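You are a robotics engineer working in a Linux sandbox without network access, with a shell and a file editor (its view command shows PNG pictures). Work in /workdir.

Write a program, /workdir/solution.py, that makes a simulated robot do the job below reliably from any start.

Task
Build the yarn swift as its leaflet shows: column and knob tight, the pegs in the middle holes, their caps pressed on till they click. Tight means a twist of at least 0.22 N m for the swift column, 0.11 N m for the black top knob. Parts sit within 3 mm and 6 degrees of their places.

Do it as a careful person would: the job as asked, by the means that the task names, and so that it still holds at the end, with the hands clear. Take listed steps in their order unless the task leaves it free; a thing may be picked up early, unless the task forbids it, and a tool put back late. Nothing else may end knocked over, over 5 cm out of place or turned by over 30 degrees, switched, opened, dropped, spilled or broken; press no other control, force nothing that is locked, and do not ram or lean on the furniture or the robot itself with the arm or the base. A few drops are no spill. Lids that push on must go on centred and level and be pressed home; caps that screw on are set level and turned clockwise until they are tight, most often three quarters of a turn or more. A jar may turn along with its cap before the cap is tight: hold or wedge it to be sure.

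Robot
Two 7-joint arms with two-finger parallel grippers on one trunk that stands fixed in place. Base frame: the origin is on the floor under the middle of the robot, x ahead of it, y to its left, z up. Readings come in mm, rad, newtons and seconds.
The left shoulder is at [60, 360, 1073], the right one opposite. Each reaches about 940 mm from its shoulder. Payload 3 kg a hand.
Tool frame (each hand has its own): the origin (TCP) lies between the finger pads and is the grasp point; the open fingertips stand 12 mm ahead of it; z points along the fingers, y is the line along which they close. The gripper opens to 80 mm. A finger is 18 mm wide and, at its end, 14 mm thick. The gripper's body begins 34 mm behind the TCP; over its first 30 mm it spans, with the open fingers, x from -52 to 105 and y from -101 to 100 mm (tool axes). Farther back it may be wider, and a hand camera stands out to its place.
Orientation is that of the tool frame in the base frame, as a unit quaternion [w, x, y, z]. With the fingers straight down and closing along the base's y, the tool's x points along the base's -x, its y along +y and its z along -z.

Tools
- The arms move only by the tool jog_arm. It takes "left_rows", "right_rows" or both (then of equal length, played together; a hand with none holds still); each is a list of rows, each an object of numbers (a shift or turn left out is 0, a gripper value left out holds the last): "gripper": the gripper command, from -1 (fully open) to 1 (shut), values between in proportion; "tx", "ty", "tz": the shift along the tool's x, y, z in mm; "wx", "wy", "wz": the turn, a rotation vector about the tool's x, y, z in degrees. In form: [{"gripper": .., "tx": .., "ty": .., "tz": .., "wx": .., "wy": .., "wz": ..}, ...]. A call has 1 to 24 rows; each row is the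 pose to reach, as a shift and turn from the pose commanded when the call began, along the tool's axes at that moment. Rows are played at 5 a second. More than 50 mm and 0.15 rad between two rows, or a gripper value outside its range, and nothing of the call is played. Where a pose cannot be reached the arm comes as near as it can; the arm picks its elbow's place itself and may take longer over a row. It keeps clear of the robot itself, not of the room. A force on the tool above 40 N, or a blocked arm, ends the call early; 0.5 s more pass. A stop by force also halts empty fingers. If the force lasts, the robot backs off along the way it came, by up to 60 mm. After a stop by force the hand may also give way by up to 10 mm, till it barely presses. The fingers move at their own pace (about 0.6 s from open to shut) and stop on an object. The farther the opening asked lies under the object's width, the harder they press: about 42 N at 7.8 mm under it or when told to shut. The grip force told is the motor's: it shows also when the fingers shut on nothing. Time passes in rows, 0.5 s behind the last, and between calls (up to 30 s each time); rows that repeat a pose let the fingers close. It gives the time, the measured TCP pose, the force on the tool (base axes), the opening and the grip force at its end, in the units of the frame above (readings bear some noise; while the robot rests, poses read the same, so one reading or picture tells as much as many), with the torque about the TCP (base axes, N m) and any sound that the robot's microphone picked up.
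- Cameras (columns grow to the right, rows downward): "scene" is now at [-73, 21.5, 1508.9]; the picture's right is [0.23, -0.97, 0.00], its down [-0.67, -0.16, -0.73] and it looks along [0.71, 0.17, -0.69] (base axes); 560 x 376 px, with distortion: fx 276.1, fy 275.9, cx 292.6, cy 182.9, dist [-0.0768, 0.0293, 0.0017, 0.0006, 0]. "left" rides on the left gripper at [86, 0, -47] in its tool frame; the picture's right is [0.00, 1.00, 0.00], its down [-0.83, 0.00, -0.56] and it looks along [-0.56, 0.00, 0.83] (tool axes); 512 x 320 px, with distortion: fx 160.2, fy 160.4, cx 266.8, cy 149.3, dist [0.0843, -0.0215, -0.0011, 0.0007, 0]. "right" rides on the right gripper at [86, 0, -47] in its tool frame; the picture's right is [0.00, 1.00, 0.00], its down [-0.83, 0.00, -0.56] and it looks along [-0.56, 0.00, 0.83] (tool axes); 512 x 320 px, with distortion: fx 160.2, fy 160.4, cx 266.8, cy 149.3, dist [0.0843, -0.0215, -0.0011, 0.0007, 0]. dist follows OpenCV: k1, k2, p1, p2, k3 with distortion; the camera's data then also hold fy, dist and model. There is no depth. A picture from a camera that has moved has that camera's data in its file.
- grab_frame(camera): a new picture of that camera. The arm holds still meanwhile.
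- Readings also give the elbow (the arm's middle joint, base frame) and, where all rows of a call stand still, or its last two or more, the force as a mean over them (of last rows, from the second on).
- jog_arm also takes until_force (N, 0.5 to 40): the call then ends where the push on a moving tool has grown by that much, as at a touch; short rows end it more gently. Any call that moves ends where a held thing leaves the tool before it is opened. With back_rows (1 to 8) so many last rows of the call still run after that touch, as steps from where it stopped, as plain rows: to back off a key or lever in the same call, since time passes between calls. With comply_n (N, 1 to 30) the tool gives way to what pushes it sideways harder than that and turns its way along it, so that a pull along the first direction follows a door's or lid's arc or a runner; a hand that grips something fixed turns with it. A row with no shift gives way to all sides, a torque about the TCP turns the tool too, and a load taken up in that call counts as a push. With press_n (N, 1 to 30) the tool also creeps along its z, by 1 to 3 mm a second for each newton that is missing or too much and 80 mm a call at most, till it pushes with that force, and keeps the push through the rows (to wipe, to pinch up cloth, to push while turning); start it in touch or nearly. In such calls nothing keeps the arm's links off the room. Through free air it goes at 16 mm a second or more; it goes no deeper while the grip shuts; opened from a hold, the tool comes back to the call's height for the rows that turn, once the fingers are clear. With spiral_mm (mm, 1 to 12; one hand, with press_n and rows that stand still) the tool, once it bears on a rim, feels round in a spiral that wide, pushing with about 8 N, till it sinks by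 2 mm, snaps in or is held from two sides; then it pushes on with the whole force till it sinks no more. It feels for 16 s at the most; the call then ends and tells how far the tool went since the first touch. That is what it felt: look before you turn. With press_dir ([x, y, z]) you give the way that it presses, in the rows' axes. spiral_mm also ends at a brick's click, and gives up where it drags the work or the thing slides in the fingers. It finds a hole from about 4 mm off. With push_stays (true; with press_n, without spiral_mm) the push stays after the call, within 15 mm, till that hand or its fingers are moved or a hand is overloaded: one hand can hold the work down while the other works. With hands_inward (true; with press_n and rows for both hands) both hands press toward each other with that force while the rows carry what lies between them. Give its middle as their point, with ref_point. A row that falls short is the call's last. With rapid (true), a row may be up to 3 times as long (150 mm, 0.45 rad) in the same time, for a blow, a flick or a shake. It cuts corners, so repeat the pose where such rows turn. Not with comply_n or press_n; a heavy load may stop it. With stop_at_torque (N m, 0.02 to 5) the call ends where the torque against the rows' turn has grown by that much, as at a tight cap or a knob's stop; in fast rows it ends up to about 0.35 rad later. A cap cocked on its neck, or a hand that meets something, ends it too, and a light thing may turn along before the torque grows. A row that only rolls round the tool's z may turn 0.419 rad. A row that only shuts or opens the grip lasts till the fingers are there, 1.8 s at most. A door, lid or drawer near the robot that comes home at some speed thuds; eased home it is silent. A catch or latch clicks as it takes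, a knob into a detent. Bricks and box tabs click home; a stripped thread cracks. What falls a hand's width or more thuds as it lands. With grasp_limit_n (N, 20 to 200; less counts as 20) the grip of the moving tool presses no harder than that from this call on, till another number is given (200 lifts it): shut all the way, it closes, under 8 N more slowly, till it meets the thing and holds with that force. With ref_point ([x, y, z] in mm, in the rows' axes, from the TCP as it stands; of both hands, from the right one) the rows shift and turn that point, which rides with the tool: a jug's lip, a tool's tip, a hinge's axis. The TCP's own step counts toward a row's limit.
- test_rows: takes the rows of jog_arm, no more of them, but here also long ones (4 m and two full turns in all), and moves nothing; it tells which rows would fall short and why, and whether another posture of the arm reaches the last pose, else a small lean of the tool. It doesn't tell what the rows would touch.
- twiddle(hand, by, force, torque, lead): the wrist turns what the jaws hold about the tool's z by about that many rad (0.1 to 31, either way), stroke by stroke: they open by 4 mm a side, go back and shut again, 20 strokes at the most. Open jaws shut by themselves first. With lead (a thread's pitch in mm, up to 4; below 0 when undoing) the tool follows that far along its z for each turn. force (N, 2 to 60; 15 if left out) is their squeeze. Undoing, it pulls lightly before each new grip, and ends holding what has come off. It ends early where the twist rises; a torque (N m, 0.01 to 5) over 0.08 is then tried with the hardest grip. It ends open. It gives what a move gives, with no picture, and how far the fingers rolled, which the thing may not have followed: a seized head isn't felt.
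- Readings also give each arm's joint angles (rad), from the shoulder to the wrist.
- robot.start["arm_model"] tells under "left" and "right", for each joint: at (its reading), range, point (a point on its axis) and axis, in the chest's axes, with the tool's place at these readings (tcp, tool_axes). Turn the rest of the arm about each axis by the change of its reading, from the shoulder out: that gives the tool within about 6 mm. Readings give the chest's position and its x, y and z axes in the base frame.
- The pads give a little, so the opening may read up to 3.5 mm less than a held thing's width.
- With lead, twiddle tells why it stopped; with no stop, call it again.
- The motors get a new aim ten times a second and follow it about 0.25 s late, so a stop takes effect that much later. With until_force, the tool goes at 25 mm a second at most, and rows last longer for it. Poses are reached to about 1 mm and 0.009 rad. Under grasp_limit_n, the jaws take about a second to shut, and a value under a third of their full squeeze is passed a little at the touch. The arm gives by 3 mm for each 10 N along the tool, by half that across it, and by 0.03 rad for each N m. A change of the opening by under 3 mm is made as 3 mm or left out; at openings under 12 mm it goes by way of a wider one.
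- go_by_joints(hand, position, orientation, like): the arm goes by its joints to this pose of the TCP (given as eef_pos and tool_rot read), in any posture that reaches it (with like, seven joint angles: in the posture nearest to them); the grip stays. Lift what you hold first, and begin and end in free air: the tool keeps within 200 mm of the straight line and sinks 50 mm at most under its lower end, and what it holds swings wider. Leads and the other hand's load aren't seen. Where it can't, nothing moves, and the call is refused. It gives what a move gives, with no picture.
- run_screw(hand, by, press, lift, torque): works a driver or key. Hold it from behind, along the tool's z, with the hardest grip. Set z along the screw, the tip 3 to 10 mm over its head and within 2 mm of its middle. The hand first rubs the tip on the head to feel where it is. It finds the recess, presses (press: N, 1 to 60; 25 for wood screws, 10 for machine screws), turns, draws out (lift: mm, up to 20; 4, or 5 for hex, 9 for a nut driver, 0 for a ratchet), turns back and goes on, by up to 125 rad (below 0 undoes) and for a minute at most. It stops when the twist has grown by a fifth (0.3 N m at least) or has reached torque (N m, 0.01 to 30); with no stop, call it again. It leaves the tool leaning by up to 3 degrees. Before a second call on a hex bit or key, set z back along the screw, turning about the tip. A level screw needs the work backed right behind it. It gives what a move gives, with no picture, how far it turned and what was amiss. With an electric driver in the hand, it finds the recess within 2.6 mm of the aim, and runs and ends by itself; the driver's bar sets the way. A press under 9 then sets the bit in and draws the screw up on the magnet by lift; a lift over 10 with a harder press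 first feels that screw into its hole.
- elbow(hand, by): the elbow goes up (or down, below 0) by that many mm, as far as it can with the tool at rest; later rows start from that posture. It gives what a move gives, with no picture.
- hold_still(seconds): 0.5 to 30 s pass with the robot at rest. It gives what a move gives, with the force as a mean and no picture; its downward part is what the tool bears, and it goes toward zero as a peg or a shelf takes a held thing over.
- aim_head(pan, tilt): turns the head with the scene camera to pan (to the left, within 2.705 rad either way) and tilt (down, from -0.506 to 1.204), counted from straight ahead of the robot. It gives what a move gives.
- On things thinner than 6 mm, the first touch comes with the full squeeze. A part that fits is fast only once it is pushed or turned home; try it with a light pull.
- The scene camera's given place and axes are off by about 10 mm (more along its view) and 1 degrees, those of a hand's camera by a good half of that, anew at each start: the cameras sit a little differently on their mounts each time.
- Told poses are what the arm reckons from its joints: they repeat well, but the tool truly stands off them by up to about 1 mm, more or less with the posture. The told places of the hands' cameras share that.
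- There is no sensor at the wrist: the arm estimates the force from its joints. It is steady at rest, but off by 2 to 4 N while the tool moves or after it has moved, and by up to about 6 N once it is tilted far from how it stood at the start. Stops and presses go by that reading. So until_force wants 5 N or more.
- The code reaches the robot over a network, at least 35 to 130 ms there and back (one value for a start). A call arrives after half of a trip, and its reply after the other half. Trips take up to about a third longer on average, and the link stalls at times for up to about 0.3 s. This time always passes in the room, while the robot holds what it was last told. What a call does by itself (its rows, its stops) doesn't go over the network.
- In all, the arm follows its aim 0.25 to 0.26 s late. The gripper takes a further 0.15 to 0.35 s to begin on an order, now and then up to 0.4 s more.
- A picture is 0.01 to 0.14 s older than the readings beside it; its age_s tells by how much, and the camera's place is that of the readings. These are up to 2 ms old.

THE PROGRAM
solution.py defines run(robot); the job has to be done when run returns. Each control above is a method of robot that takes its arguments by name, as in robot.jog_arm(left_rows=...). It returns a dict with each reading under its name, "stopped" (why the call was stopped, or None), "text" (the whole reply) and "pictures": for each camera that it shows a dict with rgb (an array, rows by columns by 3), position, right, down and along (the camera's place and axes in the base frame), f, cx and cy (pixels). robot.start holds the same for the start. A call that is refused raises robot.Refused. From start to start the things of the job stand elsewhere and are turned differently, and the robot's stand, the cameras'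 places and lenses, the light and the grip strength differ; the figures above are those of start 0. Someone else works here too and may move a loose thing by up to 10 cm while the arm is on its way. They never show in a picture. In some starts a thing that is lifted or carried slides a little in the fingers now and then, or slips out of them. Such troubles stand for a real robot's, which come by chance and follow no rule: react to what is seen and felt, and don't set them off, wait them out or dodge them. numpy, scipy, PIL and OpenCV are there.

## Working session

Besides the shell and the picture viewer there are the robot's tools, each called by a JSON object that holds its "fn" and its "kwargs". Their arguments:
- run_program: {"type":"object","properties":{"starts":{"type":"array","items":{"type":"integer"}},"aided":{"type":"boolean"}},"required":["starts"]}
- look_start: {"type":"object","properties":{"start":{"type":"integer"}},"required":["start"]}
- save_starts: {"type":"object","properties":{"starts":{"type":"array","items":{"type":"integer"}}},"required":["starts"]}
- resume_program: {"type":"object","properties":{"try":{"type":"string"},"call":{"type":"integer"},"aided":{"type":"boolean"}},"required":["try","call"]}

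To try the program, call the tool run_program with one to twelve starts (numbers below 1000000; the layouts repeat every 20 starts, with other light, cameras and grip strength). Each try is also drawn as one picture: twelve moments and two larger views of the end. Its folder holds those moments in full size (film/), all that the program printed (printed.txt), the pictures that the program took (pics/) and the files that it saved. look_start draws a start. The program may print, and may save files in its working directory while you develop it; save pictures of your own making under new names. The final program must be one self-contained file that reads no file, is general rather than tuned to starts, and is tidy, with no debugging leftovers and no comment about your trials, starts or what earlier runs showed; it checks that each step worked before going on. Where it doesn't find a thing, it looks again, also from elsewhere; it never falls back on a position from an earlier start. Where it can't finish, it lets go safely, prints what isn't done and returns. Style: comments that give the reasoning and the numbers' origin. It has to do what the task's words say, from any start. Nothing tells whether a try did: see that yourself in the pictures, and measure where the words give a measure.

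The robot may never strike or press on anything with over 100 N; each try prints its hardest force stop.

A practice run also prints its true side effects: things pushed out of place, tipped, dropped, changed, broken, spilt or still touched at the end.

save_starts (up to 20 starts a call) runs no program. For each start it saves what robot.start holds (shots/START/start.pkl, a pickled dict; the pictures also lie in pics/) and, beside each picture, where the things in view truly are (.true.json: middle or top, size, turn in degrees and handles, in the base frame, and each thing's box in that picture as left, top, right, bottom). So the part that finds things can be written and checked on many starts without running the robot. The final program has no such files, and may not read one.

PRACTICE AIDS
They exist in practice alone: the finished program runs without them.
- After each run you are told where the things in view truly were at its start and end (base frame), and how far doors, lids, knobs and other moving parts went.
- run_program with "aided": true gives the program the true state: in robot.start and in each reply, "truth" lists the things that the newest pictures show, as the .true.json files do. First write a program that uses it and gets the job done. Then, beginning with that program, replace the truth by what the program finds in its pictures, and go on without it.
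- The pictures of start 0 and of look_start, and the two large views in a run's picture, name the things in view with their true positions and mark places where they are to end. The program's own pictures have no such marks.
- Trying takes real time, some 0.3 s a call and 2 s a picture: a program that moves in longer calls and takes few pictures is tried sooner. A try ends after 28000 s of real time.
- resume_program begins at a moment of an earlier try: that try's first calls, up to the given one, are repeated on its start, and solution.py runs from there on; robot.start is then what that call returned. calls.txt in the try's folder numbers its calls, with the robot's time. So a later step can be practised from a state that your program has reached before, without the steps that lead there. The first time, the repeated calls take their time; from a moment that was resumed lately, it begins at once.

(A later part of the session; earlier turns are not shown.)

```bash
cd /workdir; bash dev/build.sh; cat src/a_head.py src/b_parts.py src/c_view.py
```

```text
"""Builds the yarn swift in the order of its leaflet.

Lengths are in mm and angles in rad.  A pose is a 4x4 matrix in the robot's base frame.
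"""
import collections
import copy
import functools
import itertools
import math
from dataclasses import dataclass, field, replace

import cv2
import numpy as np
from numpy.linalg import inv
from scipy.spatial.distance import cdist
from scipy.spatial.transform import Rotation

HANDS = ("left", "right")
UP = np.array([0.0, 0.0, 1.0])
DEG = math.pi / 180
QUARTERS = [k * math.pi / 2 for k in range(4)]

# The bench, measured in rectified pictures.  Its frame has the origin at the front right
# corner of the top, x toward the wall and y to the left.
TABLE_Z = 745.0
TABLE_DEPTH, TABLE_WIDTH = 500.0, 670.0
LEAFLET_X, LEAFLET_Y = 371.0, (139.0, 561.0)    # the foot of the leaflet, which leans back


class Trouble(Exception):
    """A step did not work out; the message says what was seen or felt."""


# ---------------------------------------------------------------------------- geometry

def dot(a, b):
    return np.einsum("...i,...i->...", a, b)[..., None]


def cross(a, b):
    """As np.cross, but far quicker on small arrays."""
    return a[..., [1, 2, 0]] * b[..., [2, 0, 1]] - a[..., [2, 0, 1]] * b[..., [1, 2, 0]]


def unit(v):
    return v / (np.sqrt(dot(v, v)) + 1e-12)


def heading(angle):
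    return np.array([math.cos(angle), math.sin(angle), 0.0])


def wrap(angle, period=2 * math.pi):
    return (angle + period / 2) % period - period / 2


def rot(vector):
    """Rotation matrix of a rotation vector."""
    return cv2.Rodrigues(np.asarray(vector, float))[0]


def rotvec(matrix):
    return Rotation.from_matrix(matrix[:3, :3]).as_rotvec()


def pose(position=(0, 0, 0), rotation=None):
    m = np.eye(4)
    m[:3, 3] = position
    if rotation is not None:
        m[:3, :3] = rotation
    return m


def flat(x, y, yaw=0.0, z=TABLE_Z):
    """Pose of something that stands upright."""
    return pose((x, y, z), rot(UP * yaw))


def apply(m, points):
    return np.asarray(points, float) @ m[:3, :3].T + m[:3, 3]


def box_points(xs, ys, zs):
    return np.array(list(itertools.product(xs, ys, zs)), float)


def shifted(m, shift):
    return pose(shift) @ m


def raised(m, height):
    return shifted(m, UP * height)


def swung(m, centre, angle):
    """A pose after a turn about the vertical through a point."""
    return pose(centre, rot(UP * angle)) @ pose(-centre) @ m


def yaw_of(m):
    """Heading of a pose, by its y axis unless that stands up, as in a bar on its side."""
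    return math.atan2(-m[0, 1], m[1, 1]) if abs(m[2, 1]) < 0.7 else math.atan2(m[1, 0], m[0, 0])


def tilt_of(m):
    return math.acos(np.clip(m[2, 2], -1, 1))


def apart(a, b):
    """Level distance between two poses."""
    return float(np.linalg.norm(a[:2, 3] - b[:2, 3]))


# ---------------------------------------------------------------------------- the parts

class Shape:
    """Samples of a part's edges, to be matched with pictures, and the solids that it is made
    of.  The origin lies under its middle; a bar runs along x."""

    def __init__(self):
        self.rows, self.solids = [], []

    def edges(self, points, tangents, first, second, marked=False, coloured=True):
        """Samples between two faces with these normals.  They show where one face is turned
        away; `marked` ones, such as the rim of a dark hole, show anyway."""
        # Corners are rounded off, and at the bottom they also fade into the part's shadow.
        bevel = -0.35 if marked else np.where(points[..., 2:] == 0, 0.8, 0.2)
        points = points - bevel * unit(first + second)
        columns = np.broadcast_arrays(points, tangents, first, second, [marked, coloured, 0.0])
        self.rows.append(np.stack(columns, -2).reshape(-1, 5, 3))
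        table = np.concatenate(self.rows)
        self.points, self.tangents, self.first, self.second = table[:, :4].transpose(1, 0, 2)
        self.marked, self.coloured = table[:, 4, :2].T > 0

    def lathe(self, profile, x=0.0, coloured=True):
        """Adds an upright round piece from its (radius, height) profile, bottom first."""
        turn = np.arange(32) * math.pi / 16
        out, before, after = (np.array([heading(a + d) for a in turn])
                              for d in (0, -math.pi / 32, math.pi / 32))
        around, centre = np.cross(UP, out), np.array([x, 0.0, 0.0])
        profile = np.array([(0, profile[0][1]), *profile, (0, profile[-1][1])], float)
        ways = unit(np.diff(profile, axis=0))
        for k in range(1, len(ways)):
            (r, z), (end_r, end_z), (a, b), (c, d) = *profile[k:k + 2], *ways[k - 1:k + 1]
            if a * d - b * c > 0:
                self.edges(centre + r * out + z * UP, around, b * out - a * UP, d * out - c * UP,
                           coloured=coloured)
            if end_z > z:
                for along in spaced(end_z - z, 2.5):
                    self.edges(centre + (r + along * c / d) * out + (z + along) * UP,
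                               c * out + d * UP, d * before - c * UP, d * after - c * UP,
                               coloured=coloured)
                r = (r + end_r) / 2
                self.solids.append((centre + (-r, -r, z), centre + (r, r, end_z), True))
        return self

    def bar(self, length, width, top, notch=0.0, bottom=0.0):
        """Adds a bar with a half-deep notch that wide, on top or (below 0) underneath."""
        end, side, gap, half = length / 2, width / 2, abs(notch) / 2, (bottom + top) / 2
        outline = [(-end, bottom), (end, bottom), (end, top), (-end, top)]
        if notch:
            level = top if notch > 0 else bottom
            cut = [(gap, level), (gap, half), (-gap, half), (-gap, level)]
            outline = (outline[:3] + cut + outline[3:] if notch > 0
                       else outline[:1] + cut[::-1] + outline[1:])
            low, high = (bottom, half) if notch > 0 else (half, top)
            self.solids.append(((-gap, -side, low), (gap, side, high), False))
        self.solids += [((-end, -side, bottom), (-gap, side, top), False),
                        ((gap, -side, bottom), (end, side, top), False)]
        corners, y = np.insert(np.array(outline, float), 1, 0, axis=1), np.array([0, 1.0, 0])
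        steps = np.roll(corners, -1, 0) - corners
        normals = np.cross(unit(steps), -y)
        for k, corner in enumerate(corners):
            if np.dot(steps[k], normals[k - 1]) < 0:
                self.edges(corner + np.outer(spaced(width, 4) - side, y), y, normals[k - 1],
                           normals[k])
            line = corner + np.outer(spaced(np.linalg.norm(steps[k]), 6), unit(steps[k]))
            for sign in (1, -1):
                self.edges(line + sign * side * y, unit(steps[k]), sign * y, normals[k])
        return self

    def holes(self, radius, height, *places):
        out = np.array([heading(a) for a in np.arange(12) * math.pi / 6])
        for x in places:
            self.edges((x, 0, height) + radius * out, np.cross(UP, out), UP if height else -UP,
                       -out, marked=True)
        return self

    def rim(self, *corners):
        """Adds the edges of a level top, clockwise from corner to corner."""
        corners = np.insert(np.array(corners, float), 2, 0, axis=1)
        for corner, step in zip(corners, np.diff(corners, axis=0)):
            line = corner + np.outer(spaced(np.linalg.norm(step), 8), unit(step))
            self.edges(line, unit(step), UP, np.cross(UP, unit(step)), marked=True)
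        return self


def spaced(length, step):
    count = max(1, round(length / step))
    return (np.arange(count) + 0.5) * length / count


@dataclass(eq=False)
class Kind:
    name: str
    shape: Shape
    colour: str
    size: tuple          # length, width, height
    grip_height: float   # of the TCP over the part's bottom
    grip_width: float

    @property
    def is_bar(self):
        return self.size[0] > 100

    @property
    def band(self):
        """From which height to which the fingers close on a round part."""
        return next((low[2], high[2]) for low, high, _ in self.shape.solids
                    if abs(high[0] - low[0] - self.grip_width) < 0.5)


# Sizes were measured in calibrated close pictures.  The fingertips stand 12 ahead of the TCP,
# so a grip height of 12.7 takes a flat part with the tips just off the table.  The bars that
# lap over another one are held high, since the tips come down on that other bar.
HOLE_PLACES = [side * x for x in (85, 115, 145) for side in (1, -1)]
PEG_CIRCLE, RACK_PITCH = 115.0, 42.0
RACK_HOLES = RACK_PITCH * np.array([-1.5, -0.5, 0.5, 1.5])
STUDDED_FOOT = Kind("studded foot", Shape().bar(240, 36, 22, 37, bottom=2)
                    .lathe([(4, 12), (4, 34)], coloured=False), "orange", (240, 36, 22), 15, 36)
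CROSS_FOOT = Kind("cross foot", Shape().bar(240, 36, 22, -37, bottom=2).holes(4.5, 22, 0),
                  "orange", (240, 36, 22), 25, 36)
COLUMN = Kind("column", Shape().lathe([(17, 0), (17, 12), (13, 22), (13, 28), (17, 37), (17, 40)])
              .lathe([(5, 40), (5, 71), (3, 71), (3, 80)], coloured=False),
              "brown", (34, 34, 80), 58, 10)
RING = Kind("white ring", Shape().lathe([(16, 0), (16, 6)]).holes(5.4, 6, 0),
            "white", (32, 32, 6), 12.7, 32)
PALE_ARM = Kind("pale arm", Shape().bar(320, 26, 20, 26.8).holes(4.4, 20, *HOLE_PLACES)
                .holes(5.4, 10, 0), "pale", (320, 26, 20), 12.7, 26)
DARK_ARM = Kind("dark arm", Shape().bar(320, 26, 20, -26.8).holes(4.4, 20, *HOLE_PLACES)
                .holes(5.4, 20, 0), "brown", (320, 26, 20), 22, 26)
WASHER = Kind("brass washer", Shape().lathe([(12, 0), (12, 4)]).holes(5.4, 4, 0),
              "brass", (24, 24, 4), 12.5, 24)
KNOB = Kind("black knob", Shape().lathe([(11.6, 0), (11.6, 10), (16, 14), (16, 23), (13.3, 25)]),
            "black", (32, 32, 25), 22, 32)
PEG = Kind("peg", Shape().lathe([(4, 0), (4, 11.8), (7.1, 11.8), (7.1, 72.7), (4, 72.7), (4, 80)]),
           "pale", (14, 14, 80), 57, 14)
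CAP = Kind("green cap", Shape().lathe([(11.4, 0), (12, 3), (12, 12), (10.2, 16), (7.9, 18)])
           .holes(4.1, 0, 0), "green", (24, 24, 18), 13, 24)
RACK = Kind("peg rack", Shape().bar(168, 30, 18), "orange", (168, 30, 18), 0, 0)
LEAFLET = Kind("leaflet", Shape().bar(4, 422, 308), None, (4, 422, 308), 0, 0)
BENCH = Kind("bench", Shape().rim((450, 0), (0, 0), (0, TABLE_WIDTH), (450, TABLE_WIDTH)),
             None, (TABLE_DEPTH, TABLE_WIDTH, 0), 0, 0)


@dataclass(eq=False)
class Thing:
    kind: Kind
    pose: np.ndarray
    present: bool = True    # False for a seat that is still empty

    @property
    def place(self):
        return self.pose[:3, 3]

    @property
    def middle(self):
        return apply(self.pose, (0, 0, self.kind.size[2] / 2))

    @property
    def top(self):
        return apply(self.pose, self.kind.shape.points)[:, 2].max()

    @property
    def bottom(self):
        return apply(self.pose, self.kind.shape.points)[:, 2].min()

    @property
    def racked(self):
        return self.kind is PEG and 3 < self.place[2] - TABLE_Z < 9 and tilt_of(self.pose) < 0.3

    @property
    def fallen(self):
        """Whether a loose part lies otherwise than upright on the bench or in the rack."""
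        return bool(not self.racked
                    and (tilt_of(self.pose) > 2 * DEG or self.place[2] > TABLE_Z + 2))


@functools.cache
def ground(kind, margin, height=0.0, step=10.0):
    """Points all over a part's underside, widened by a margin and raised to a height."""
    length, width, _ = kind.size
    x, y = (np.linspace(-s / 2, s / 2, math.ceil(s / step) + 1) for s in (length, width))
    points = box_points(x, y, [0])
    if not kind.is_bar:
        points *= (width / 2 / np.maximum(np.linalg.norm(points, axis=1), width / 2))[:, None]
    return points * (1 + 2 * margin / np.array([length, width, 1])) + height * UP


# ---------------------------------------------------------------------------- pictures

# Nominal seat of a hand's camera in the tool frame (columns: right, down, along).
_S, _C = math.sin(34.2 * DEG), math.cos(34.2 * DEG)
NOMINAL_MOUNT = pose((85.9, 0, -47.5), np.array([[0, 1, 0], [-_C, 0, -_S], [-_S, 0, _C]]).T)

# Colours against the bench's grey top, as measured on the parts under many lights: the hue (the
# direction of log(G/B), log(R/G) in degrees) with how far a pixel strays from it, and then
# ranges of saturation and log brightness, which differ between lit and shaded faces.
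COLOURS = {"white": (35, 0.03, ((-0.04, 0.06), (0.32, 1.0))),
           "black": (35, 0.04, ((-0.1, 0.08), (-3.0, -0.9))),
           "pale": (34, 0.025, ((0.17, 0.45), (0.15, 1.0)), ((0.36, 0.6), (-1.3, 0.2))),
           "orange": (45, 0.04, ((0.55, 0.85), (-1.3, 0.2))),
           "brown": (57, 0.035, ((0.33, 0.62), (-2.2, -0.3))),
           "brass": (20, 0.06, ((0.6, 1.2), (-1.0, 0.4)), ((0.45, 0.8), (0.0, 0.6))),
           "green": (-34, 0.07, ((0.42, 0.8), (-1.5, 0.3)))}


def segments_hit_box(start, ends, low, high, is_round=False):
    """Which segments from one start to many ends pass through an axis-aligned box, or through
    the upright cylinder inside it."""
    step = ends - start + 1e-9
    a, b = (low - start) / step, (high - start) / step
    near, far = np.minimum(a, b).T, np.maximum(a, b).T
    enter = np.maximum(np.maximum(near[0], near[1]), np.maximum(near[2], 0))
    leave = np.minimum(np.minimum(far[0], far[1]), np.minimum(far[2], 1))
    hit = enter < leave
    if is_round:
        start, step = (start - np.add(low, high) / 2)[:2], step[..., :2]
        nearest = np.clip(-(step @ start) / (step ** 2).sum(-1), enter, leave)
        hit &= np.linalg.norm(start + nearest[..., None] * step, axis=-1) < (high[0] - low[0]) / 2
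    return hit


class View:
    """One picture and where it was taken from.  A hand's camera is placed by the tool's pose
    and the hand's calibrated mount, so a better mount corrects older pictures too."""

    def __init__(self, picture, hand=None):
        self.rgb = picture["rgb"].astype(np.float32)
        self.lens = (picture["f"], picture.get("fy", picture["f"]), picture["cx"], picture["cy"])
        self.dist = tuple(picture.get("dist", (0, 0, 0, 0, 0)))
        self.hand, self.tones, self.colours, self.load = hand, None, {}, []
        if hand is None:
            axes = np.array([picture[k] for k in ("right", "down", "along")]).T
            self.camera, self.own = pose(picture["position"], axes), np.zeros(self.rgb.shape[:2])
        else:
            self.tool, self.opening = hand.pose.copy(), hand.opening
            if hand.load:
                self.load = [Thing(hand.load.kind, self.tool @ hand.load.pose)]
            self.remount()

    def remount(self):
        """Places the camera and masks the gripper's own fingers and palm."""
        self.camera, self.own = self.tool @ self.hand.mount, np.zeros(self.rgb.shape[:2], np.uint8)
        half = self.opening / 2
        pieces = [((-22, 22), (y, y + 25), (-70, -33)) for y in range(0, 100, 25)]
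        pieces += [((-10, 10), (half - 0.5, half + 16), (-8, 13)),
                   ((-11, 11), (half + 1, half + 24), (-22, -6)),
                   ((-12, 12), (half, half + 28), (-40, -20))]
        for piece, side in itertools.product(pieces, (1, -1)):
            corners = np.array(list(itertools.product(*piece))) * (1, side, 1)
            uv = self.project(apply(self.tool, corners))[0].round().astype(np.int32)
            cv2.fillConvexPoly(self.own, cv2.convexHull(uv), 1)

    def project(self, points):
        """Pixels of points in the room, and which of them the picture shows."""
        (fx, fy, cx, cy), (k1, k2, p1, p2, k3) = self.lens, self.dist
        q = (points - self.camera[:3, 3]) @ self.camera[:3, :3]
        depth = np.maximum(q[..., 2], 5.0)
        x, y = q[..., 0] / depth, q[..., 1] / depth
        # The lens model folds back beyond about 60 degrees off the axis.
        r2 = np.minimum(x * x + y * y, 2.9)
        bend = 1 + r2 * (k1 + r2 * (k2 + r2 * k3))
        u = (x * bend + 2 * p1 * x * y + p2 * (r2 + 2 * x * x)) * fx + cx
        v = (y * bend + p1 * (r2 + 2 * y * y) + 2 * p2 * x * y) * fy + cy
        rows, columns = self.own.shape
        shown = (q[..., 2] > 10) & (r2 < 2.9) & (u > 2) & (u < columns - 3)
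        shown &= (v > 2) & (v < rows - 3)
        shown &= self.own[(v * shown).astype(int), (u * shown).astype(int)] == 0
        return np.stack([u, v], -1), shown

    def sample(self, uv, image=None):
        uv = np.clip(uv, -9, 2000).astype(np.float32)
        return cv2.remap(self.rgb if image is None else image, uv[..., 0], uv[..., 1],
                         cv2.INTER_LINEAR, borderMode=cv2.BORDER_REPLICATE)

    def balance(self, bench):
        """Takes the bench's grey top as the reference for exposure and colour cast.  The light
        changes across the bench, so the reference starts as the less reddish half of what shows
        within the top's outline and then follows what is like it from place to place."""
        light = np.log(self.rgb + 8)
        tones = np.stack([light[..., 0] - light[..., 1], light[..., 1] - light[..., 2],
                          light.mean(-1)], -1)
        points = plane_grid(bench.frame, (10, 490), (10, 660), 18).reshape(-1, 3)
        uv, shown = self.project(points)
        shown &= ~hidden_by(bench.leaflet, self.camera[:3, 3], points, 8.0)
        nodes = np.mgrid[8:tones.shape[1]:16, 8:tones.shape[0]:16].T
        uv = uv[shown] if shown.sum() > 15 else nodes.reshape(-1, 2)
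        top = self.sample(uv[None], tones)[0]
        grey = np.median(top[top[:, 0] <= np.percentile(top[:, 0], 45)], 0)
        for places in (uv, uv, uv, nodes.reshape(-1, 2)):
            trust = np.exp(-0.5 * (((top - grey) / (0.04, 0.05, 0.3)) ** 2).sum(-1)) + 1e-5
            weight = trust / (1 + cdist(places, uv, "sqeuclidean") / 30 ** 2) ** 3
            grey = weight @ top / weight.sum(1, keepdims=True)
        grey = grey.reshape(*nodes.shape[:2], 3).astype(np.float32)
        self.tones, self.colours = tones - cv2.resize(grey, tones.shape[1::-1]), {}
        return self

    def likeness(self, colour):
        """How well each pixel fits a colour, from 0 to 1."""
        if colour not in self.colours:
            hue, stray, *faces = COLOURS[colour]
            red, green, light = cv2.split(self.tones)
            c, s = math.cos(hue * DEG), math.sin(hue * DEG)
            saturation, aside = c * green + s * red, c * red - s * green
            off = np.min([np.hypot((saturation - saturation.clip(*strong)) / 0.04,
                                   (light - light.clip(*bright)) / 0.08)
                          for strong, bright in faces], 0)
            self.colours[colour] = np.clip((4 - np.hypot(off, aside / stray)) / 3, 0, 1)
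        return self.colours[colour]

    def rectify(self, points, image=None):
        """The picture resampled at a grid of points, and where that is valid."""
        uv, shown = self.project(points)
        return self.sample(uv, image), shown


def plane_grid(frame, x_range, y_range, step, height=0.0):
    """Points on a level plane of a frame; rows follow its x and columns its y."""
    x, y = np.meshgrid(np.arange(*x_range, step), np.arange(*y_range, step), indexing="ij")
    return apply(frame, np.stack([x, y, np.full_like(x, height, float)], -1))
```

```bash
cd /workdir; cat src/d_fit.py src/e_table.py src/f_find.py
```

```text
# ---------------------------------------------------------------------------- fitting shapes

def hidden_by(thing, eye, points, grow):
    """Which points a thing, grown by so much, hides from the eye."""
    into = inv(thing.pose)
    eye, points = apply(into, eye), apply(into, points)
    hidden = np.zeros(len(points), bool)
    length, width, height = thing.kind.size
    near = segments_hit_box(eye, points, (-length / 2 - grow, -width / 2 - grow, -grow),
                            (length / 2 + grow, width / 2 + grow, height + 12 + grow))
    if near.any():
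        for low, high, is_round in thing.kind.shape.solids:
            hidden[near] |= segments_hit_box(eye, points[near], np.subtract(low, grow),
                                             np.add(high, grow), is_round)
    return hidden


def may_hide(scene, eye, thing):
    """The other things that come near enough to the line of sight to hide some of a thing."""
    others = [t for t in scene if t is not thing]
    centres = np.array([t.middle for t in [thing, *others]]) - eye
    radii = np.array([math.hypot(*t.kind.size) / 2 for t in [thing, *others]])
    along = np.clip(centres @ centres[0] / (centres[0] @ centres[0]), 0, 1)
    near = np.linalg.norm(centres - along[:, None] * centres[0], axis=1) < radii + radii[0]
    return itertools.compress(others, near[1:])


class Outline:
    """The edge samples of a thing that should show in a view: where they are in the room and
    in the picture, and which way is out of the thing there."""

    def __init__(self, view, thing, scene):
        shape, eye, turn = thing.kind.shape, view.camera[:3, 3], thing.pose[:3, :3].T
        sight = unit(apply(inv(thing.pose), eye) - shape.points)
        first, second = dot(sight, shape.first)[:, 0], dot(sight, shape.second)[:, 0]
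        index = np.flatnonzero(np.where(shape.marked, first > 0.25, first * second < 0))
        points = apply(thing.pose, shape.points[index])
        out = unit(shape.first + shape.second)[index] @ turn
        uv, keep = view.project(points)
        if keep.any():
            keep &= ~hidden_by(thing, eye, points + 1.3 * out, 0.0)
            for other in may_hide(scene + view.load, eye, thing):
                keep &= ~hidden_by(other, eye, points + 2.2 * out, 0.7)
        index, out = index[keep], out[keep]
        self.view, self.colour = view, thing.kind.colour
        self.points, self.uv = points[keep], uv[keep]
        self.coloured, self.marked = shape.coloured[index], shape.marked[index]
        # How the picture's point moves with the point in the room, in pixels per mm.
        nearby = view.project(self.points[:, None] + np.eye(3) / 4)[0]
        self.slope = 4 * (nearby - self.uv[:, None]).transpose(0, 2, 1)
        out[self.marked] = shape.second[index][self.marked] @ turn
        along, out = (np.einsum("nij,nj->ni", self.slope, v)
                      for v in (shape.tangents[index] @ turn, out))
        across = unit(along)[:, ::-1] * (1, -1)
        self.normal = across * np.sign(dot(across, out))

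    def profiles(self, steps, image=None):
        """The picture along a short line out through each sample."""
        line = self.uv[:, None] + steps[:, None] * self.normal[:, None]
        along = (self.normal[:, ::-1] * (1, -1))[:, None]
        return sum(self.view.sample(line + k * along, image) for k in (-1, 0, 1)) / 3

    def measure(self, reach):
        """How far out of the drawn outline the picture's edge lies, and a weight for that.
        From afar the edge is where the part's colour ends; near by, it is the steepest change."""
        if reach > 3 and self.colour:
            steps = np.arange(-reach - 3, reach + 3.01, 0.5)
            total = np.cumsum(self.profiles(steps, self.view.likeness(self.colour)), 1)
            change = (2 * total[:, 5:-5] - total[:, :-10] - total[:, 10:]).clip(0) / 5
            steps, faint = steps[5:-5] + 0.25, 0.3
            change *= (self.coloured & ~self.marked)[:, None]
        else:
            steps = np.arange(-reach - 1, reach + 1.01, 0.25)
            profile = self.profiles(steps)
            change = np.linalg.norm(profile[:, 6:] - profile[:, :-6], axis=2)
            steps, faint = steps[3:-3], 6 + 0.12 * profile.mean((1, 2))
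        middle = change[:, 1:-1]
        peak = (middle >= change[:, :-2]) & (middle > change[:, 2:])
        best = (middle * peak * np.exp(-0.5 * (steps[1:-1] / (0.8 * reach)) ** 2)).argmax(1)
        rows = np.arange(len(best))
        a, b, c = (change[rows, best + k] for k in range(3))
        between = np.clip((a - c) / (a - 2 * b + c - 1e-6), -2, 2) * (steps[1] - steps[0]) / 2
        return steps[best + 1] + between, peak[rows, best] * b ** 2 / (b ** 2 + faint ** 2)


class Evidence:
    """How well the pictures bear a thing out, from 0 to 1: by edges where it ends and by its
    colour just inside them.  `seen` is how many pixels of its outline they should show."""

    def __init__(self, views, thing, scene):
        edges = colour = self.seen = 0.0
        for view in views:
            outline = Outline(view, thing, scene)
            if len(outline.uv):
                # Near views count more: they show more pixels of it.
                share = view.lens[0] / np.linalg.norm(outline.points - view.camera[:3, 3], axis=1)
                offset, weight = outline.measure(2)
                inside = outline.profiles(np.array([-1.8]), view.likeness(outline.colour))[:, 0]
                edges += share @ (weight * np.exp(-0.5 * (offset / 0.8) ** 2))
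                colour += share @ np.where(outline.coloured, inside, 0.7)
                self.seen += share.sum()
        self.edges, self.colour = edges / (self.seen + 4), colour / (self.seen + 4)
        self.score = self.edges * self.colour
        self.merit = self.score + 0.5 * self.edges    # trusts the colour less

    def denies(self, least=0.27):
        """Glare and shade can spoil the colour, so this goes by the edges alone.  They come to
        0.4 or more where a thing is, and mostly to under 0.25 where it is not."""
        return self.seen > 20 and self.edges < least


def tint(views, thing, scene):
    """How much of a thing's colour shows just inside its outline; a coarser test."""
    inside = [outline.profiles(np.array([-3.0]), outline.view.likeness(outline.colour))[:, 0]
              for outline in (Outline(view, thing, scene) for view in views) if len(outline.uv)]
    return np.concatenate([[0], *inside]).mean()


def best_fit(views, groups, scene, play, schedules, starts=({},)):
    """Tries several series of reaches, from several starting poses, and keeps the fit that the
    pictures bear out best.  The first try is the likeliest and wins a near tie."""
    known = {thing: thing.pose for thing in itertools.chain(*groups)}
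    best, best_merit = None, -1.0
    for start, reaches in itertools.product(starts, schedules):
        put(known | start)
        adjust(views, groups, scene, play, reaches=reaches)
        merit = sum(Evidence(views, thing, scene).merit for thing in known if thing.present)
        if merit > best_merit:
            best, best_merit = {thing: thing.pose for thing in known}, merit + 0.04 * (best is None)
    put(best)


def put(poses):
    for thing, m in poses.items():
        thing.pose = m


def moved(m, step, frame):
    """A pose after a shift and turn given in some frame."""
    return frame @ pose(step[:3], rot(step[3:])) @ inv(frame) @ m


def levers(outline, frame):
    """Outward motion of the outline's pixels for each shift and turn in a frame."""
    push = np.einsum("ni,nij->nj", outline.normal, outline.slope) @ frame[:3, :3]
    return np.hstack([push, np.cross(apply(inv(frame), outline.points), push)])


def adjust(views, groups, scene, play, hand=None, reaches=(3, 2, 2, 1.5)):
    """Moves rigid groups of things till their outlines lie on the pictures' edges.  `play` is
    how far each may be off, as three shifts and three turns in its first thing's frame; groups
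    may lie within each other.  With a hand, its camera's mount is fitted as well."""
    mount_play = np.array([6, 6, 6, DEG, DEG, DEG]) * (hand is not None)
    # The last unknown is how much blur fattens every outline, in pixels.
    scale = np.concatenate([*np.broadcast_to(play, (len(groups), 6)), mount_play, [0.15]])
    things = [thing for thing in dict.fromkeys(itertools.chain(*groups)) if thing.present]
    total = np.zeros(len(scale))
    for reach in reaches:
        rows, offsets, weights = [np.zeros((0, len(scale)))], [[]], [[]]
        for view, thing in itertools.product(views, things):
            outline = Outline(view, thing, scene)
            if len(outline.uv):
                row = np.ones((len(outline.uv), len(scale)))
                for k, group in enumerate(groups):
                    frame = group[0].pose
                    row[:, 6 * k:6 * k + 6] = levers(outline, frame) if thing in group else 0
                row[:, -7:-1] = -levers(outline, view.camera) * (view.hand is hand)
                offset, weight = outline.measure(reach)
                rows.append(row * scale)
                offsets.append(offset)
                weights.append(weight)
        rows, offsets, weights = map(np.concatenate, (rows, offsets, weights))
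        total[-1], step = 0, np.zeros(len(scale))
        for spread in (reach, reach / 2, reach / 4, reach / 4):
            # Edges scatter by about 0.2 px, but neighbours err alike: 0.5 px allows for that.
            weight = weights / (1 + ((offsets - rows @ step) / spread) ** 2) ** 2 / 0.5 ** 2
            normal = (rows.T * weight) @ rows + np.eye(len(scale))
            step = np.linalg.solve(normal, rows.T @ (weight * offsets) - total)
        total += step
        step *= scale
        for k, group in enumerate(groups):
            frame = group[0].pose
            for thing in group:
                thing.pose = moved(thing.pose, step[6 * k:6 * k + 6], frame)
        if hand is not None:
            hand.mount = moved(hand.mount, step[-7:-1], hand.mount)
            for view in views:
                view.remount()


# ---------------------------------------------------------------------------- finding the bench

def likeliest_bench(views):
    """A score and the bench's pose.  The pictures are flattened onto the top's plane, where its
    front and side edges and the leaflet's foot form a known figure round a plain grey field
    with some reddish wood in it.  The bench scores over 3, other things less."""
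    step, half = 5.0, 900.0
    centre = np.array([700.0, 100.0])
    grid = plane_grid(flat(*centre), (-half, half), (-half, half), step)
    size = grid.shape[0]
    fields, cover = np.zeros((size, size, 6), np.float32), np.zeros((size, size), np.float32)
    for view in views:
        image, valid = view.rectify(grid, cv2.GaussianBlur(np.log(view.rgb + 12), (0, 0), 0.7))
        valid = cv2.erode(valid.astype(np.uint8), np.ones((3, 3))).astype(np.float32)
        gx, gy = (cv2.Sobel(image, cv2.CV_32F, *d).mean(-1) / 8 for d in ((0, 1), (1, 0)))
        # Faint and strong edges count nearly alike: the light varies a great deal.
        power = gx * gx + gy * gy + 0.025 ** 2
        grey = np.exp(-(np.ptp(image, axis=-1) / 0.35) ** 2) * 0.025 ** 2 / power
        red = image[..., 0] - image[..., 1]
        wood = np.clip((red - np.median(red[valid > 0]) - 0.15) / 0.1, 0, 1)
        layers = [(gx * gx - gy * gy) / power, 2 * gx * gy / power,
                  gx / np.sqrt(power + 0.06 ** 2), gy / np.sqrt(power + 0.06 ** 2), grey, wood]
        fields += np.stack(layers, -1) * valid[..., None]
        cover += valid
    fields /= np.maximum(cover, 1.5)[..., None]

    def mean_over(image, x_range, y_range):
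        """For each place of the bench's corner, the mean over a box of the bench's frame."""
        (x0, x1), (y0, y1) = ([int(round(v / step)) for v in r] for r in (x_range, y_range))
        mean = cv2.blur(image, (y1 - y0 + 1, x1 - x0 + 1), anchor=(0, 0),
                        borderType=cv2.BORDER_CONSTANT)
        return np.roll(mean, (-x0, -y0), (0, 1))

    found = []
    for yaw in np.arange(-70, 70.1, 1.5) * DEG:
        c, s = math.cos(yaw), math.sin(yaw)
        middle = size / 2
        warp = np.array([[c, s, middle * (1 - c - s)], [-s, c, middle * (1 - c + s)]])
        f = [cv2.warpAffine(fields[..., k], warp, (size, size), flags=cv2.WARP_INVERSE_MAP
                            | cv2.INTER_LINEAR) for k in range(6)]
        across = f[0] * math.cos(2 * yaw) + f[1] * math.sin(2 * yaw)
        front, side = (cv2.blur(m, (3, 3)) for m in (across, -across))
        foot = cv2.blur(f[2] * c + f[3] * s, (3, 3))
        score = (mean_over(front, (0, 0), (0, TABLE_WIDTH))
                 + 2 * mean_over(foot, (LEAFLET_X, LEAFLET_X), LEAFLET_Y)
                 + mean_over(side, (0, 450), (0, 0))
                 + mean_over(side, (0, 450), (TABLE_WIDTH, TABLE_WIDTH))
                 + mean_over(f[4], (10, LEAFLET_X - 10), (10, TABLE_WIDTH - 10)))
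        # The feet and the rack cover about a tenth of the top's right and middle.
        for y_range in ((60, 250), (250, 480)):
            score += 7 * np.minimum(mean_over(f[5], (60, 300), y_range), 0.07)
        score = score[:-int(TABLE_DEPTH / step), :-int(TABLE_WIDTH / step)]
        i, j = np.unravel_index(score.argmax(), score.shape)
        corner = centre + rot(UP * yaw)[:2, :2] @ (np.array([i, j]) * step - half)
        found.append((float(score[i, j]), flat(*corner, yaw)))
    return max(found, key=lambda item: item[0])


# ---------------------------------------------------------------------------- finding the parts

LYING_FLAT = np.array([6, 6, 0, 0, 0, 4 * DEG])   # the play of a thing on the bench
FROM_AFAR, FROM_NEAR = (8, 5, 3, 2, 1.5), (3, 3, 2, 1.5)    # search reaches of a fit, in pixels
MAP_STEP, MAP_EDGE = 3.0, 30.0


def leaflet_on(frame, lean):
    return Thing(LEAFLET, frame @ pose((LEAFLET_X + 1, sum(LEAFLET_Y) / 2, 0), rot((0, lean, 0))))


def overlaps(thing, other, depth=3.0):
    """Whether two things would stand in each other by more than that."""
    if abs(thing.place[2] - other.place[2]) > 30:
        return False
    points = apply(inv(other.pose) @ thing.pose, ground(thing.kind, 0, step=6))[:, :2]
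    half = np.array(other.kind.size[:2]) / 2 - depth
    if other.kind.is_bar:
        return bool((np.abs(points) < half).all(1).any())
    return bool((np.linalg.norm(points, axis=1) < half[0]).any())


def colour_map(views, bench, colour, levels, known=()):
    """The mean likeness to a colour in the pictures, flattened onto planes at these heights.
    Known things of that colour are left out."""
    total = cover = 0.0
    for level, view in itertools.product(levels, views):
        grid = plane_grid(bench.frame, (-MAP_EDGE, TABLE_DEPTH + 10),
                          (-MAP_EDGE, TABLE_WIDTH + MAP_EDGE), MAP_STEP, level)
        eye = view.camera[:3, 3]
        image, valid = view.rectify(grid, view.likeness(colour))
        valid[valid] = ~hidden_by(bench.leaflet, eye, grid[valid], 2.0)
        for thing in known:
            if thing.kind.colour == colour:
                lit = valid & (image > 0)
                image[lit] *= ~hidden_by(thing, eye, 2 * grid[lit] - eye, 2.0)
        weight = valid / dot(grid - eye, grid - eye)[..., 0]
        total, cover = total + weight * image, cover + weight
    return (total / (cover + 1e-6)).astype(np.float32)


def patches(mean, bench, length, width, count):
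    """Poses on the bench where a colour map shows a patch of that size, the clearest first."""
    span = math.ceil((length / 2 + 12) / MAP_STEP)
    x, y = np.mgrid[-span:span + 1, -span:span + 1] * MAP_STEP
    yaws = np.arange(0, 180, 3) * DEG if length > width else [0.0]
    scores = []
    for yaw in yaws:
        c, s = math.cos(yaw), math.sin(yaw)
        beyond = (np.maximum(np.abs(c * x + s * y) - length / 2, np.abs(c * y - s * x) - width / 2)
                  if length > width else np.hypot(x, y) - width / 2)
        inner, outer = beyond < -1, (beyond > 2) & (beyond < 11)
        scores.append(cv2.filter2D(mean, -1, inner / inner.sum() - outer / outer.sum()))
    score, yaw = np.max(scores, 0), np.take(yaws, np.argmax(scores, 0))
    score[:, int((TABLE_WIDTH + 12 + MAP_EDGE) / MAP_STEP):] = 0    # the neighbour's table
    peaks = np.argwhere((score == cv2.dilate(score, np.ones((9, 9)))) & (score > 0.04))
    return [bench.frame @ flat(*(MAP_STEP * np.array(peak) - MAP_EDGE), yaw[peak], 0)
            for peak in sorted(map(tuple, peaks), key=lambda peak: -score[peak])[:count]]


def guesses(views, bench, kind, count):
    """Places where a standing part's colour shows in its size and form."""
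    levels = {COLUMN: (8, 22, 36), PEG: (35, 55, 75)}.get(kind, [0.8 * kind.size[2]])
    found = []
    for m in patches(colour_map(views, bench, kind.colour, levels), bench, *kind.size[:2], 200):
        guess = Thing(kind, m)
        if len(found) < count and not any(overlaps(guess, other, 6.0) for other in found):
            found.append(guess)
    return found


def nearest_views(views, thing, count=5):
    shown = [view for view in views if view.project(thing.place[None])[1][0]]
    return sorted(shown, key=lambda view: math.dist(view.camera[:3, 3], thing.place))[:count]


def find(views, bench, kinds, scene):
    """Looks for one part of each listed kind that stands free on the bench.  All guesses are
    fitted and compete, so that a place goes to the kind that explains it best."""
    rated = []
    for kind in dict.fromkeys(kinds):
        for thing in guesses(views, bench, kind, kinds.count(kind) + (3 if kind.is_bar else 7)):
            if not any(overlaps(thing, other, 6.0) for other in scene):
                near = nearest_views(views, thing)
                adjust(near, [[thing]], scene, LYING_FLAT, reaches=FROM_AFAR)
                rated.append((Evidence(near, thing, scene), thing))
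    found, wanted = [], list(kinds)
    for evidence, thing in sorted(rated, key=lambda item: -item[0].score):
        free = not any(overlaps(thing, other) for other in scene + found)
        if thing.kind in wanted and evidence.score > 0.25 and evidence.seen > 8 and free:
            wanted.remove(thing.kind)
            found.append(thing)
    return found


def find_rack(views, bench, scene):
    """The rack with its four pegs, or nothing.  The pegs hide much of it, so it is found by
    them: any two neighbours in the row leave three ways to place it."""
    tips = guesses(views, bench, PEG, 14)
    rated = []
    for a, b in itertools.combinations(tips, 2):
        step = b.place - a.place
        if abs(np.linalg.norm(step) - RACK_PITCH) < 7:
            for middle in (a.place + k * step for k in (-0.5, 0.5, 1.5)):
                rack = Thing(RACK, flat(*middle[:2], math.atan2(step[1], step[0])))
                pegs = [Thing(PEG, rack.pose @ pose((x, 0, 6))) for x in RACK_HOLES]
                votes = sum(min(apart(peg.pose, tip.pose) for tip in tips) < 9 for peg in pegs)
                if (not any(overlaps(rack, other) for other in scene)
                        and all(apart(rack.pose, group[0].pose) > 9 for _, group in rated)):
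                    rated.append((votes, [rack, *pegs]))
    best, best_score = [], 0.25
    for _, group in sorted(rated, key=lambda item: -item[0])[:4]:
        near = nearest_views(views, group[0], 7)
        adjust(near, [group], scene + group, LYING_FLAT, reaches=FROM_AFAR)
        score = min(Evidence(near, thing, scene + group).score for thing in group[1:])
        if score > best_score:
            best, best_score = group, score
    return best


def level_frame(thing, height):
    """A level frame on the point of a thing's axis at that height."""
    return flat(*apply(thing.pose, (0, 0, height))[:2], yaw_of(thing.pose), thing.place[2])


def nudge(views, thing, scene, play=LYING_FLAT, schedules=(FROM_NEAR,)):
    """Fits a thing that can only have shifted and turned on what it lies on."""
    pivot = Thing(thing.kind, level_frame(thing, thing.kind.size[2] / 2), False)
    best_fit(views, [[pivot, thing]], scene, play, schedules)


def slide_along(views, bar, scene):
    """A bar that was pushed along itself still fits with its sides, so it is also fitted from the
    best other place on its line.  That wins if clearly more of its outline shows there."""
    def merit(m):
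        bar.pose = m
        evidence = Evidence(views, bar, scene)
        return evidence.seen * (evidence.edges - 0.35)

    known = bar.pose
    bar.pose = max((known @ pose((x, 0, 0)) for x in range(-108, 109, 4) if abs(x) > 4), key=merit)
    nudge(views, bar, scene)
    other = bar.pose
    bar.pose = other if merit(other) > 1.2 * max(merit(known), 10) else known


def resting(kind, lean):
    """Pose of a part that leans so far, with its middle over the origin and touching the floor.
    A bar leans about its length."""
    thing = Thing(kind, pose(rotation=rot((lean, 0, 0) if kind.is_bar else (0, lean, 0))))
    return shifted(thing.pose, (*-thing.middle[:2], -thing.bottom * (lean != 0)))


def fallen_guesses(views, bench, kind, scene):
    """Poses in which a dropped part may lie: on the bench, on a bar or on the swift's arms."""
    length, width, height = kind.size
    found = []
    for floor, count in ((0, 4), (22, 2), (88, 2)):
        def places(level, *size):
            mean = colour_map(views, bench, kind.colour, [floor + level], scene)
            return [raised(m, floor) for m in patches(mean, bench, *size, count)]

        if kind is PEG:
            found += [m @ flat(0, 0, yaw, 0) @ resting(kind, math.pi / 2)
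                      for m in places(10, height, width) for yaw in (0, math.pi)]
            found += places(40, width, width)[:2 * (floor == 0)]
            continue
        for m in places(min(0.8 * height, 25), length, width):
            found.append(m)
            if kind.is_bar:
                found += [m @ resting(kind, lean) for lean in QUARTERS[1:]]
            if kind in (CAP, KNOB):
                found.append(m @ resting(kind, math.pi))
            if kind in (CAP, KNOB, COLUMN):
                # The column is found by its wooden end, 20 off its middle.
                side = shifted(resting(kind, math.pi / 2), (20 * (kind is COLUMN), 0, 0))
                found += [m @ flat(0, 0, yaw * DEG, 0) @ side for yaw in range(0, 360, 45)]
    return found


def find_fallen(views, bench, kind, scene, seats):
    """The likeliest pose of a part that may lie anyhow, and the evidence for it.  It may also
    have dropped onto one of its seats."""
    def fit(thing, play, reaches):
        near = nearest_views(views, thing)
        pivot = Thing(kind, flat(*thing.middle[:2], yaw_of(thing.pose), thing.middle[2]), False)
        adjust(near, [[pivot, thing]], scene, play, reaches=reaches)
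        twin = any(other.kind is kind and math.dist(other.middle, thing.middle) < 11
                   for other in scene)
        evidence = Evidence(near, thing, scene)
        return evidence.merit * (not twin and thing.bottom > TABLE_Z - 4), thing, evidence

    loose = np.array([6, 6, 3, 2 * DEG, 6 * DEG, 4 * DEG if kind.is_bar else 15 * DEG])
    rated = [fit(Thing(kind, m), loose, FROM_AFAR)
             for m in seats + fallen_guesses(views, bench, kind, scene)]
    rated = [fit(thing, 2 * loose, FROM_AFAR[1:])
             for _, thing, _ in sorted(rated, key=lambda item: -item[0])[:6]]
    return max([(0, None, None), *rated], key=lambda item: item[0])[1:]


def tidy_pose(thing):
    """Rounds a fitted pose off to the plain way of lying that it is near to, if any."""
    kind, middle, lean, axis = thing.kind, thing.middle, tilt_of(thing.pose), thing.pose[:3, 2]
    yaw = yaw_of(thing.pose) if kind.is_bar else math.atan2(axis[1], axis[0])
    for plain, near in ((0, 2.5 if kind.is_bar else 14), (90, 7), (180, 20)):
        if abs(lean - plain * DEG) < near * DEG:
            lean = plain * DEG
    if lean == 0 or not kind.is_bar:
        m = flat(*middle[:2], yaw) @ resting(kind, lean)
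        height = middle[2] - Thing(kind, m).middle[2]
        floor = min((0, 18, 20, 22, 88), key=lambda floor: abs(floor - height))
        thing.pose = raised(m, floor if abs(floor - height) < 3 else height)
```

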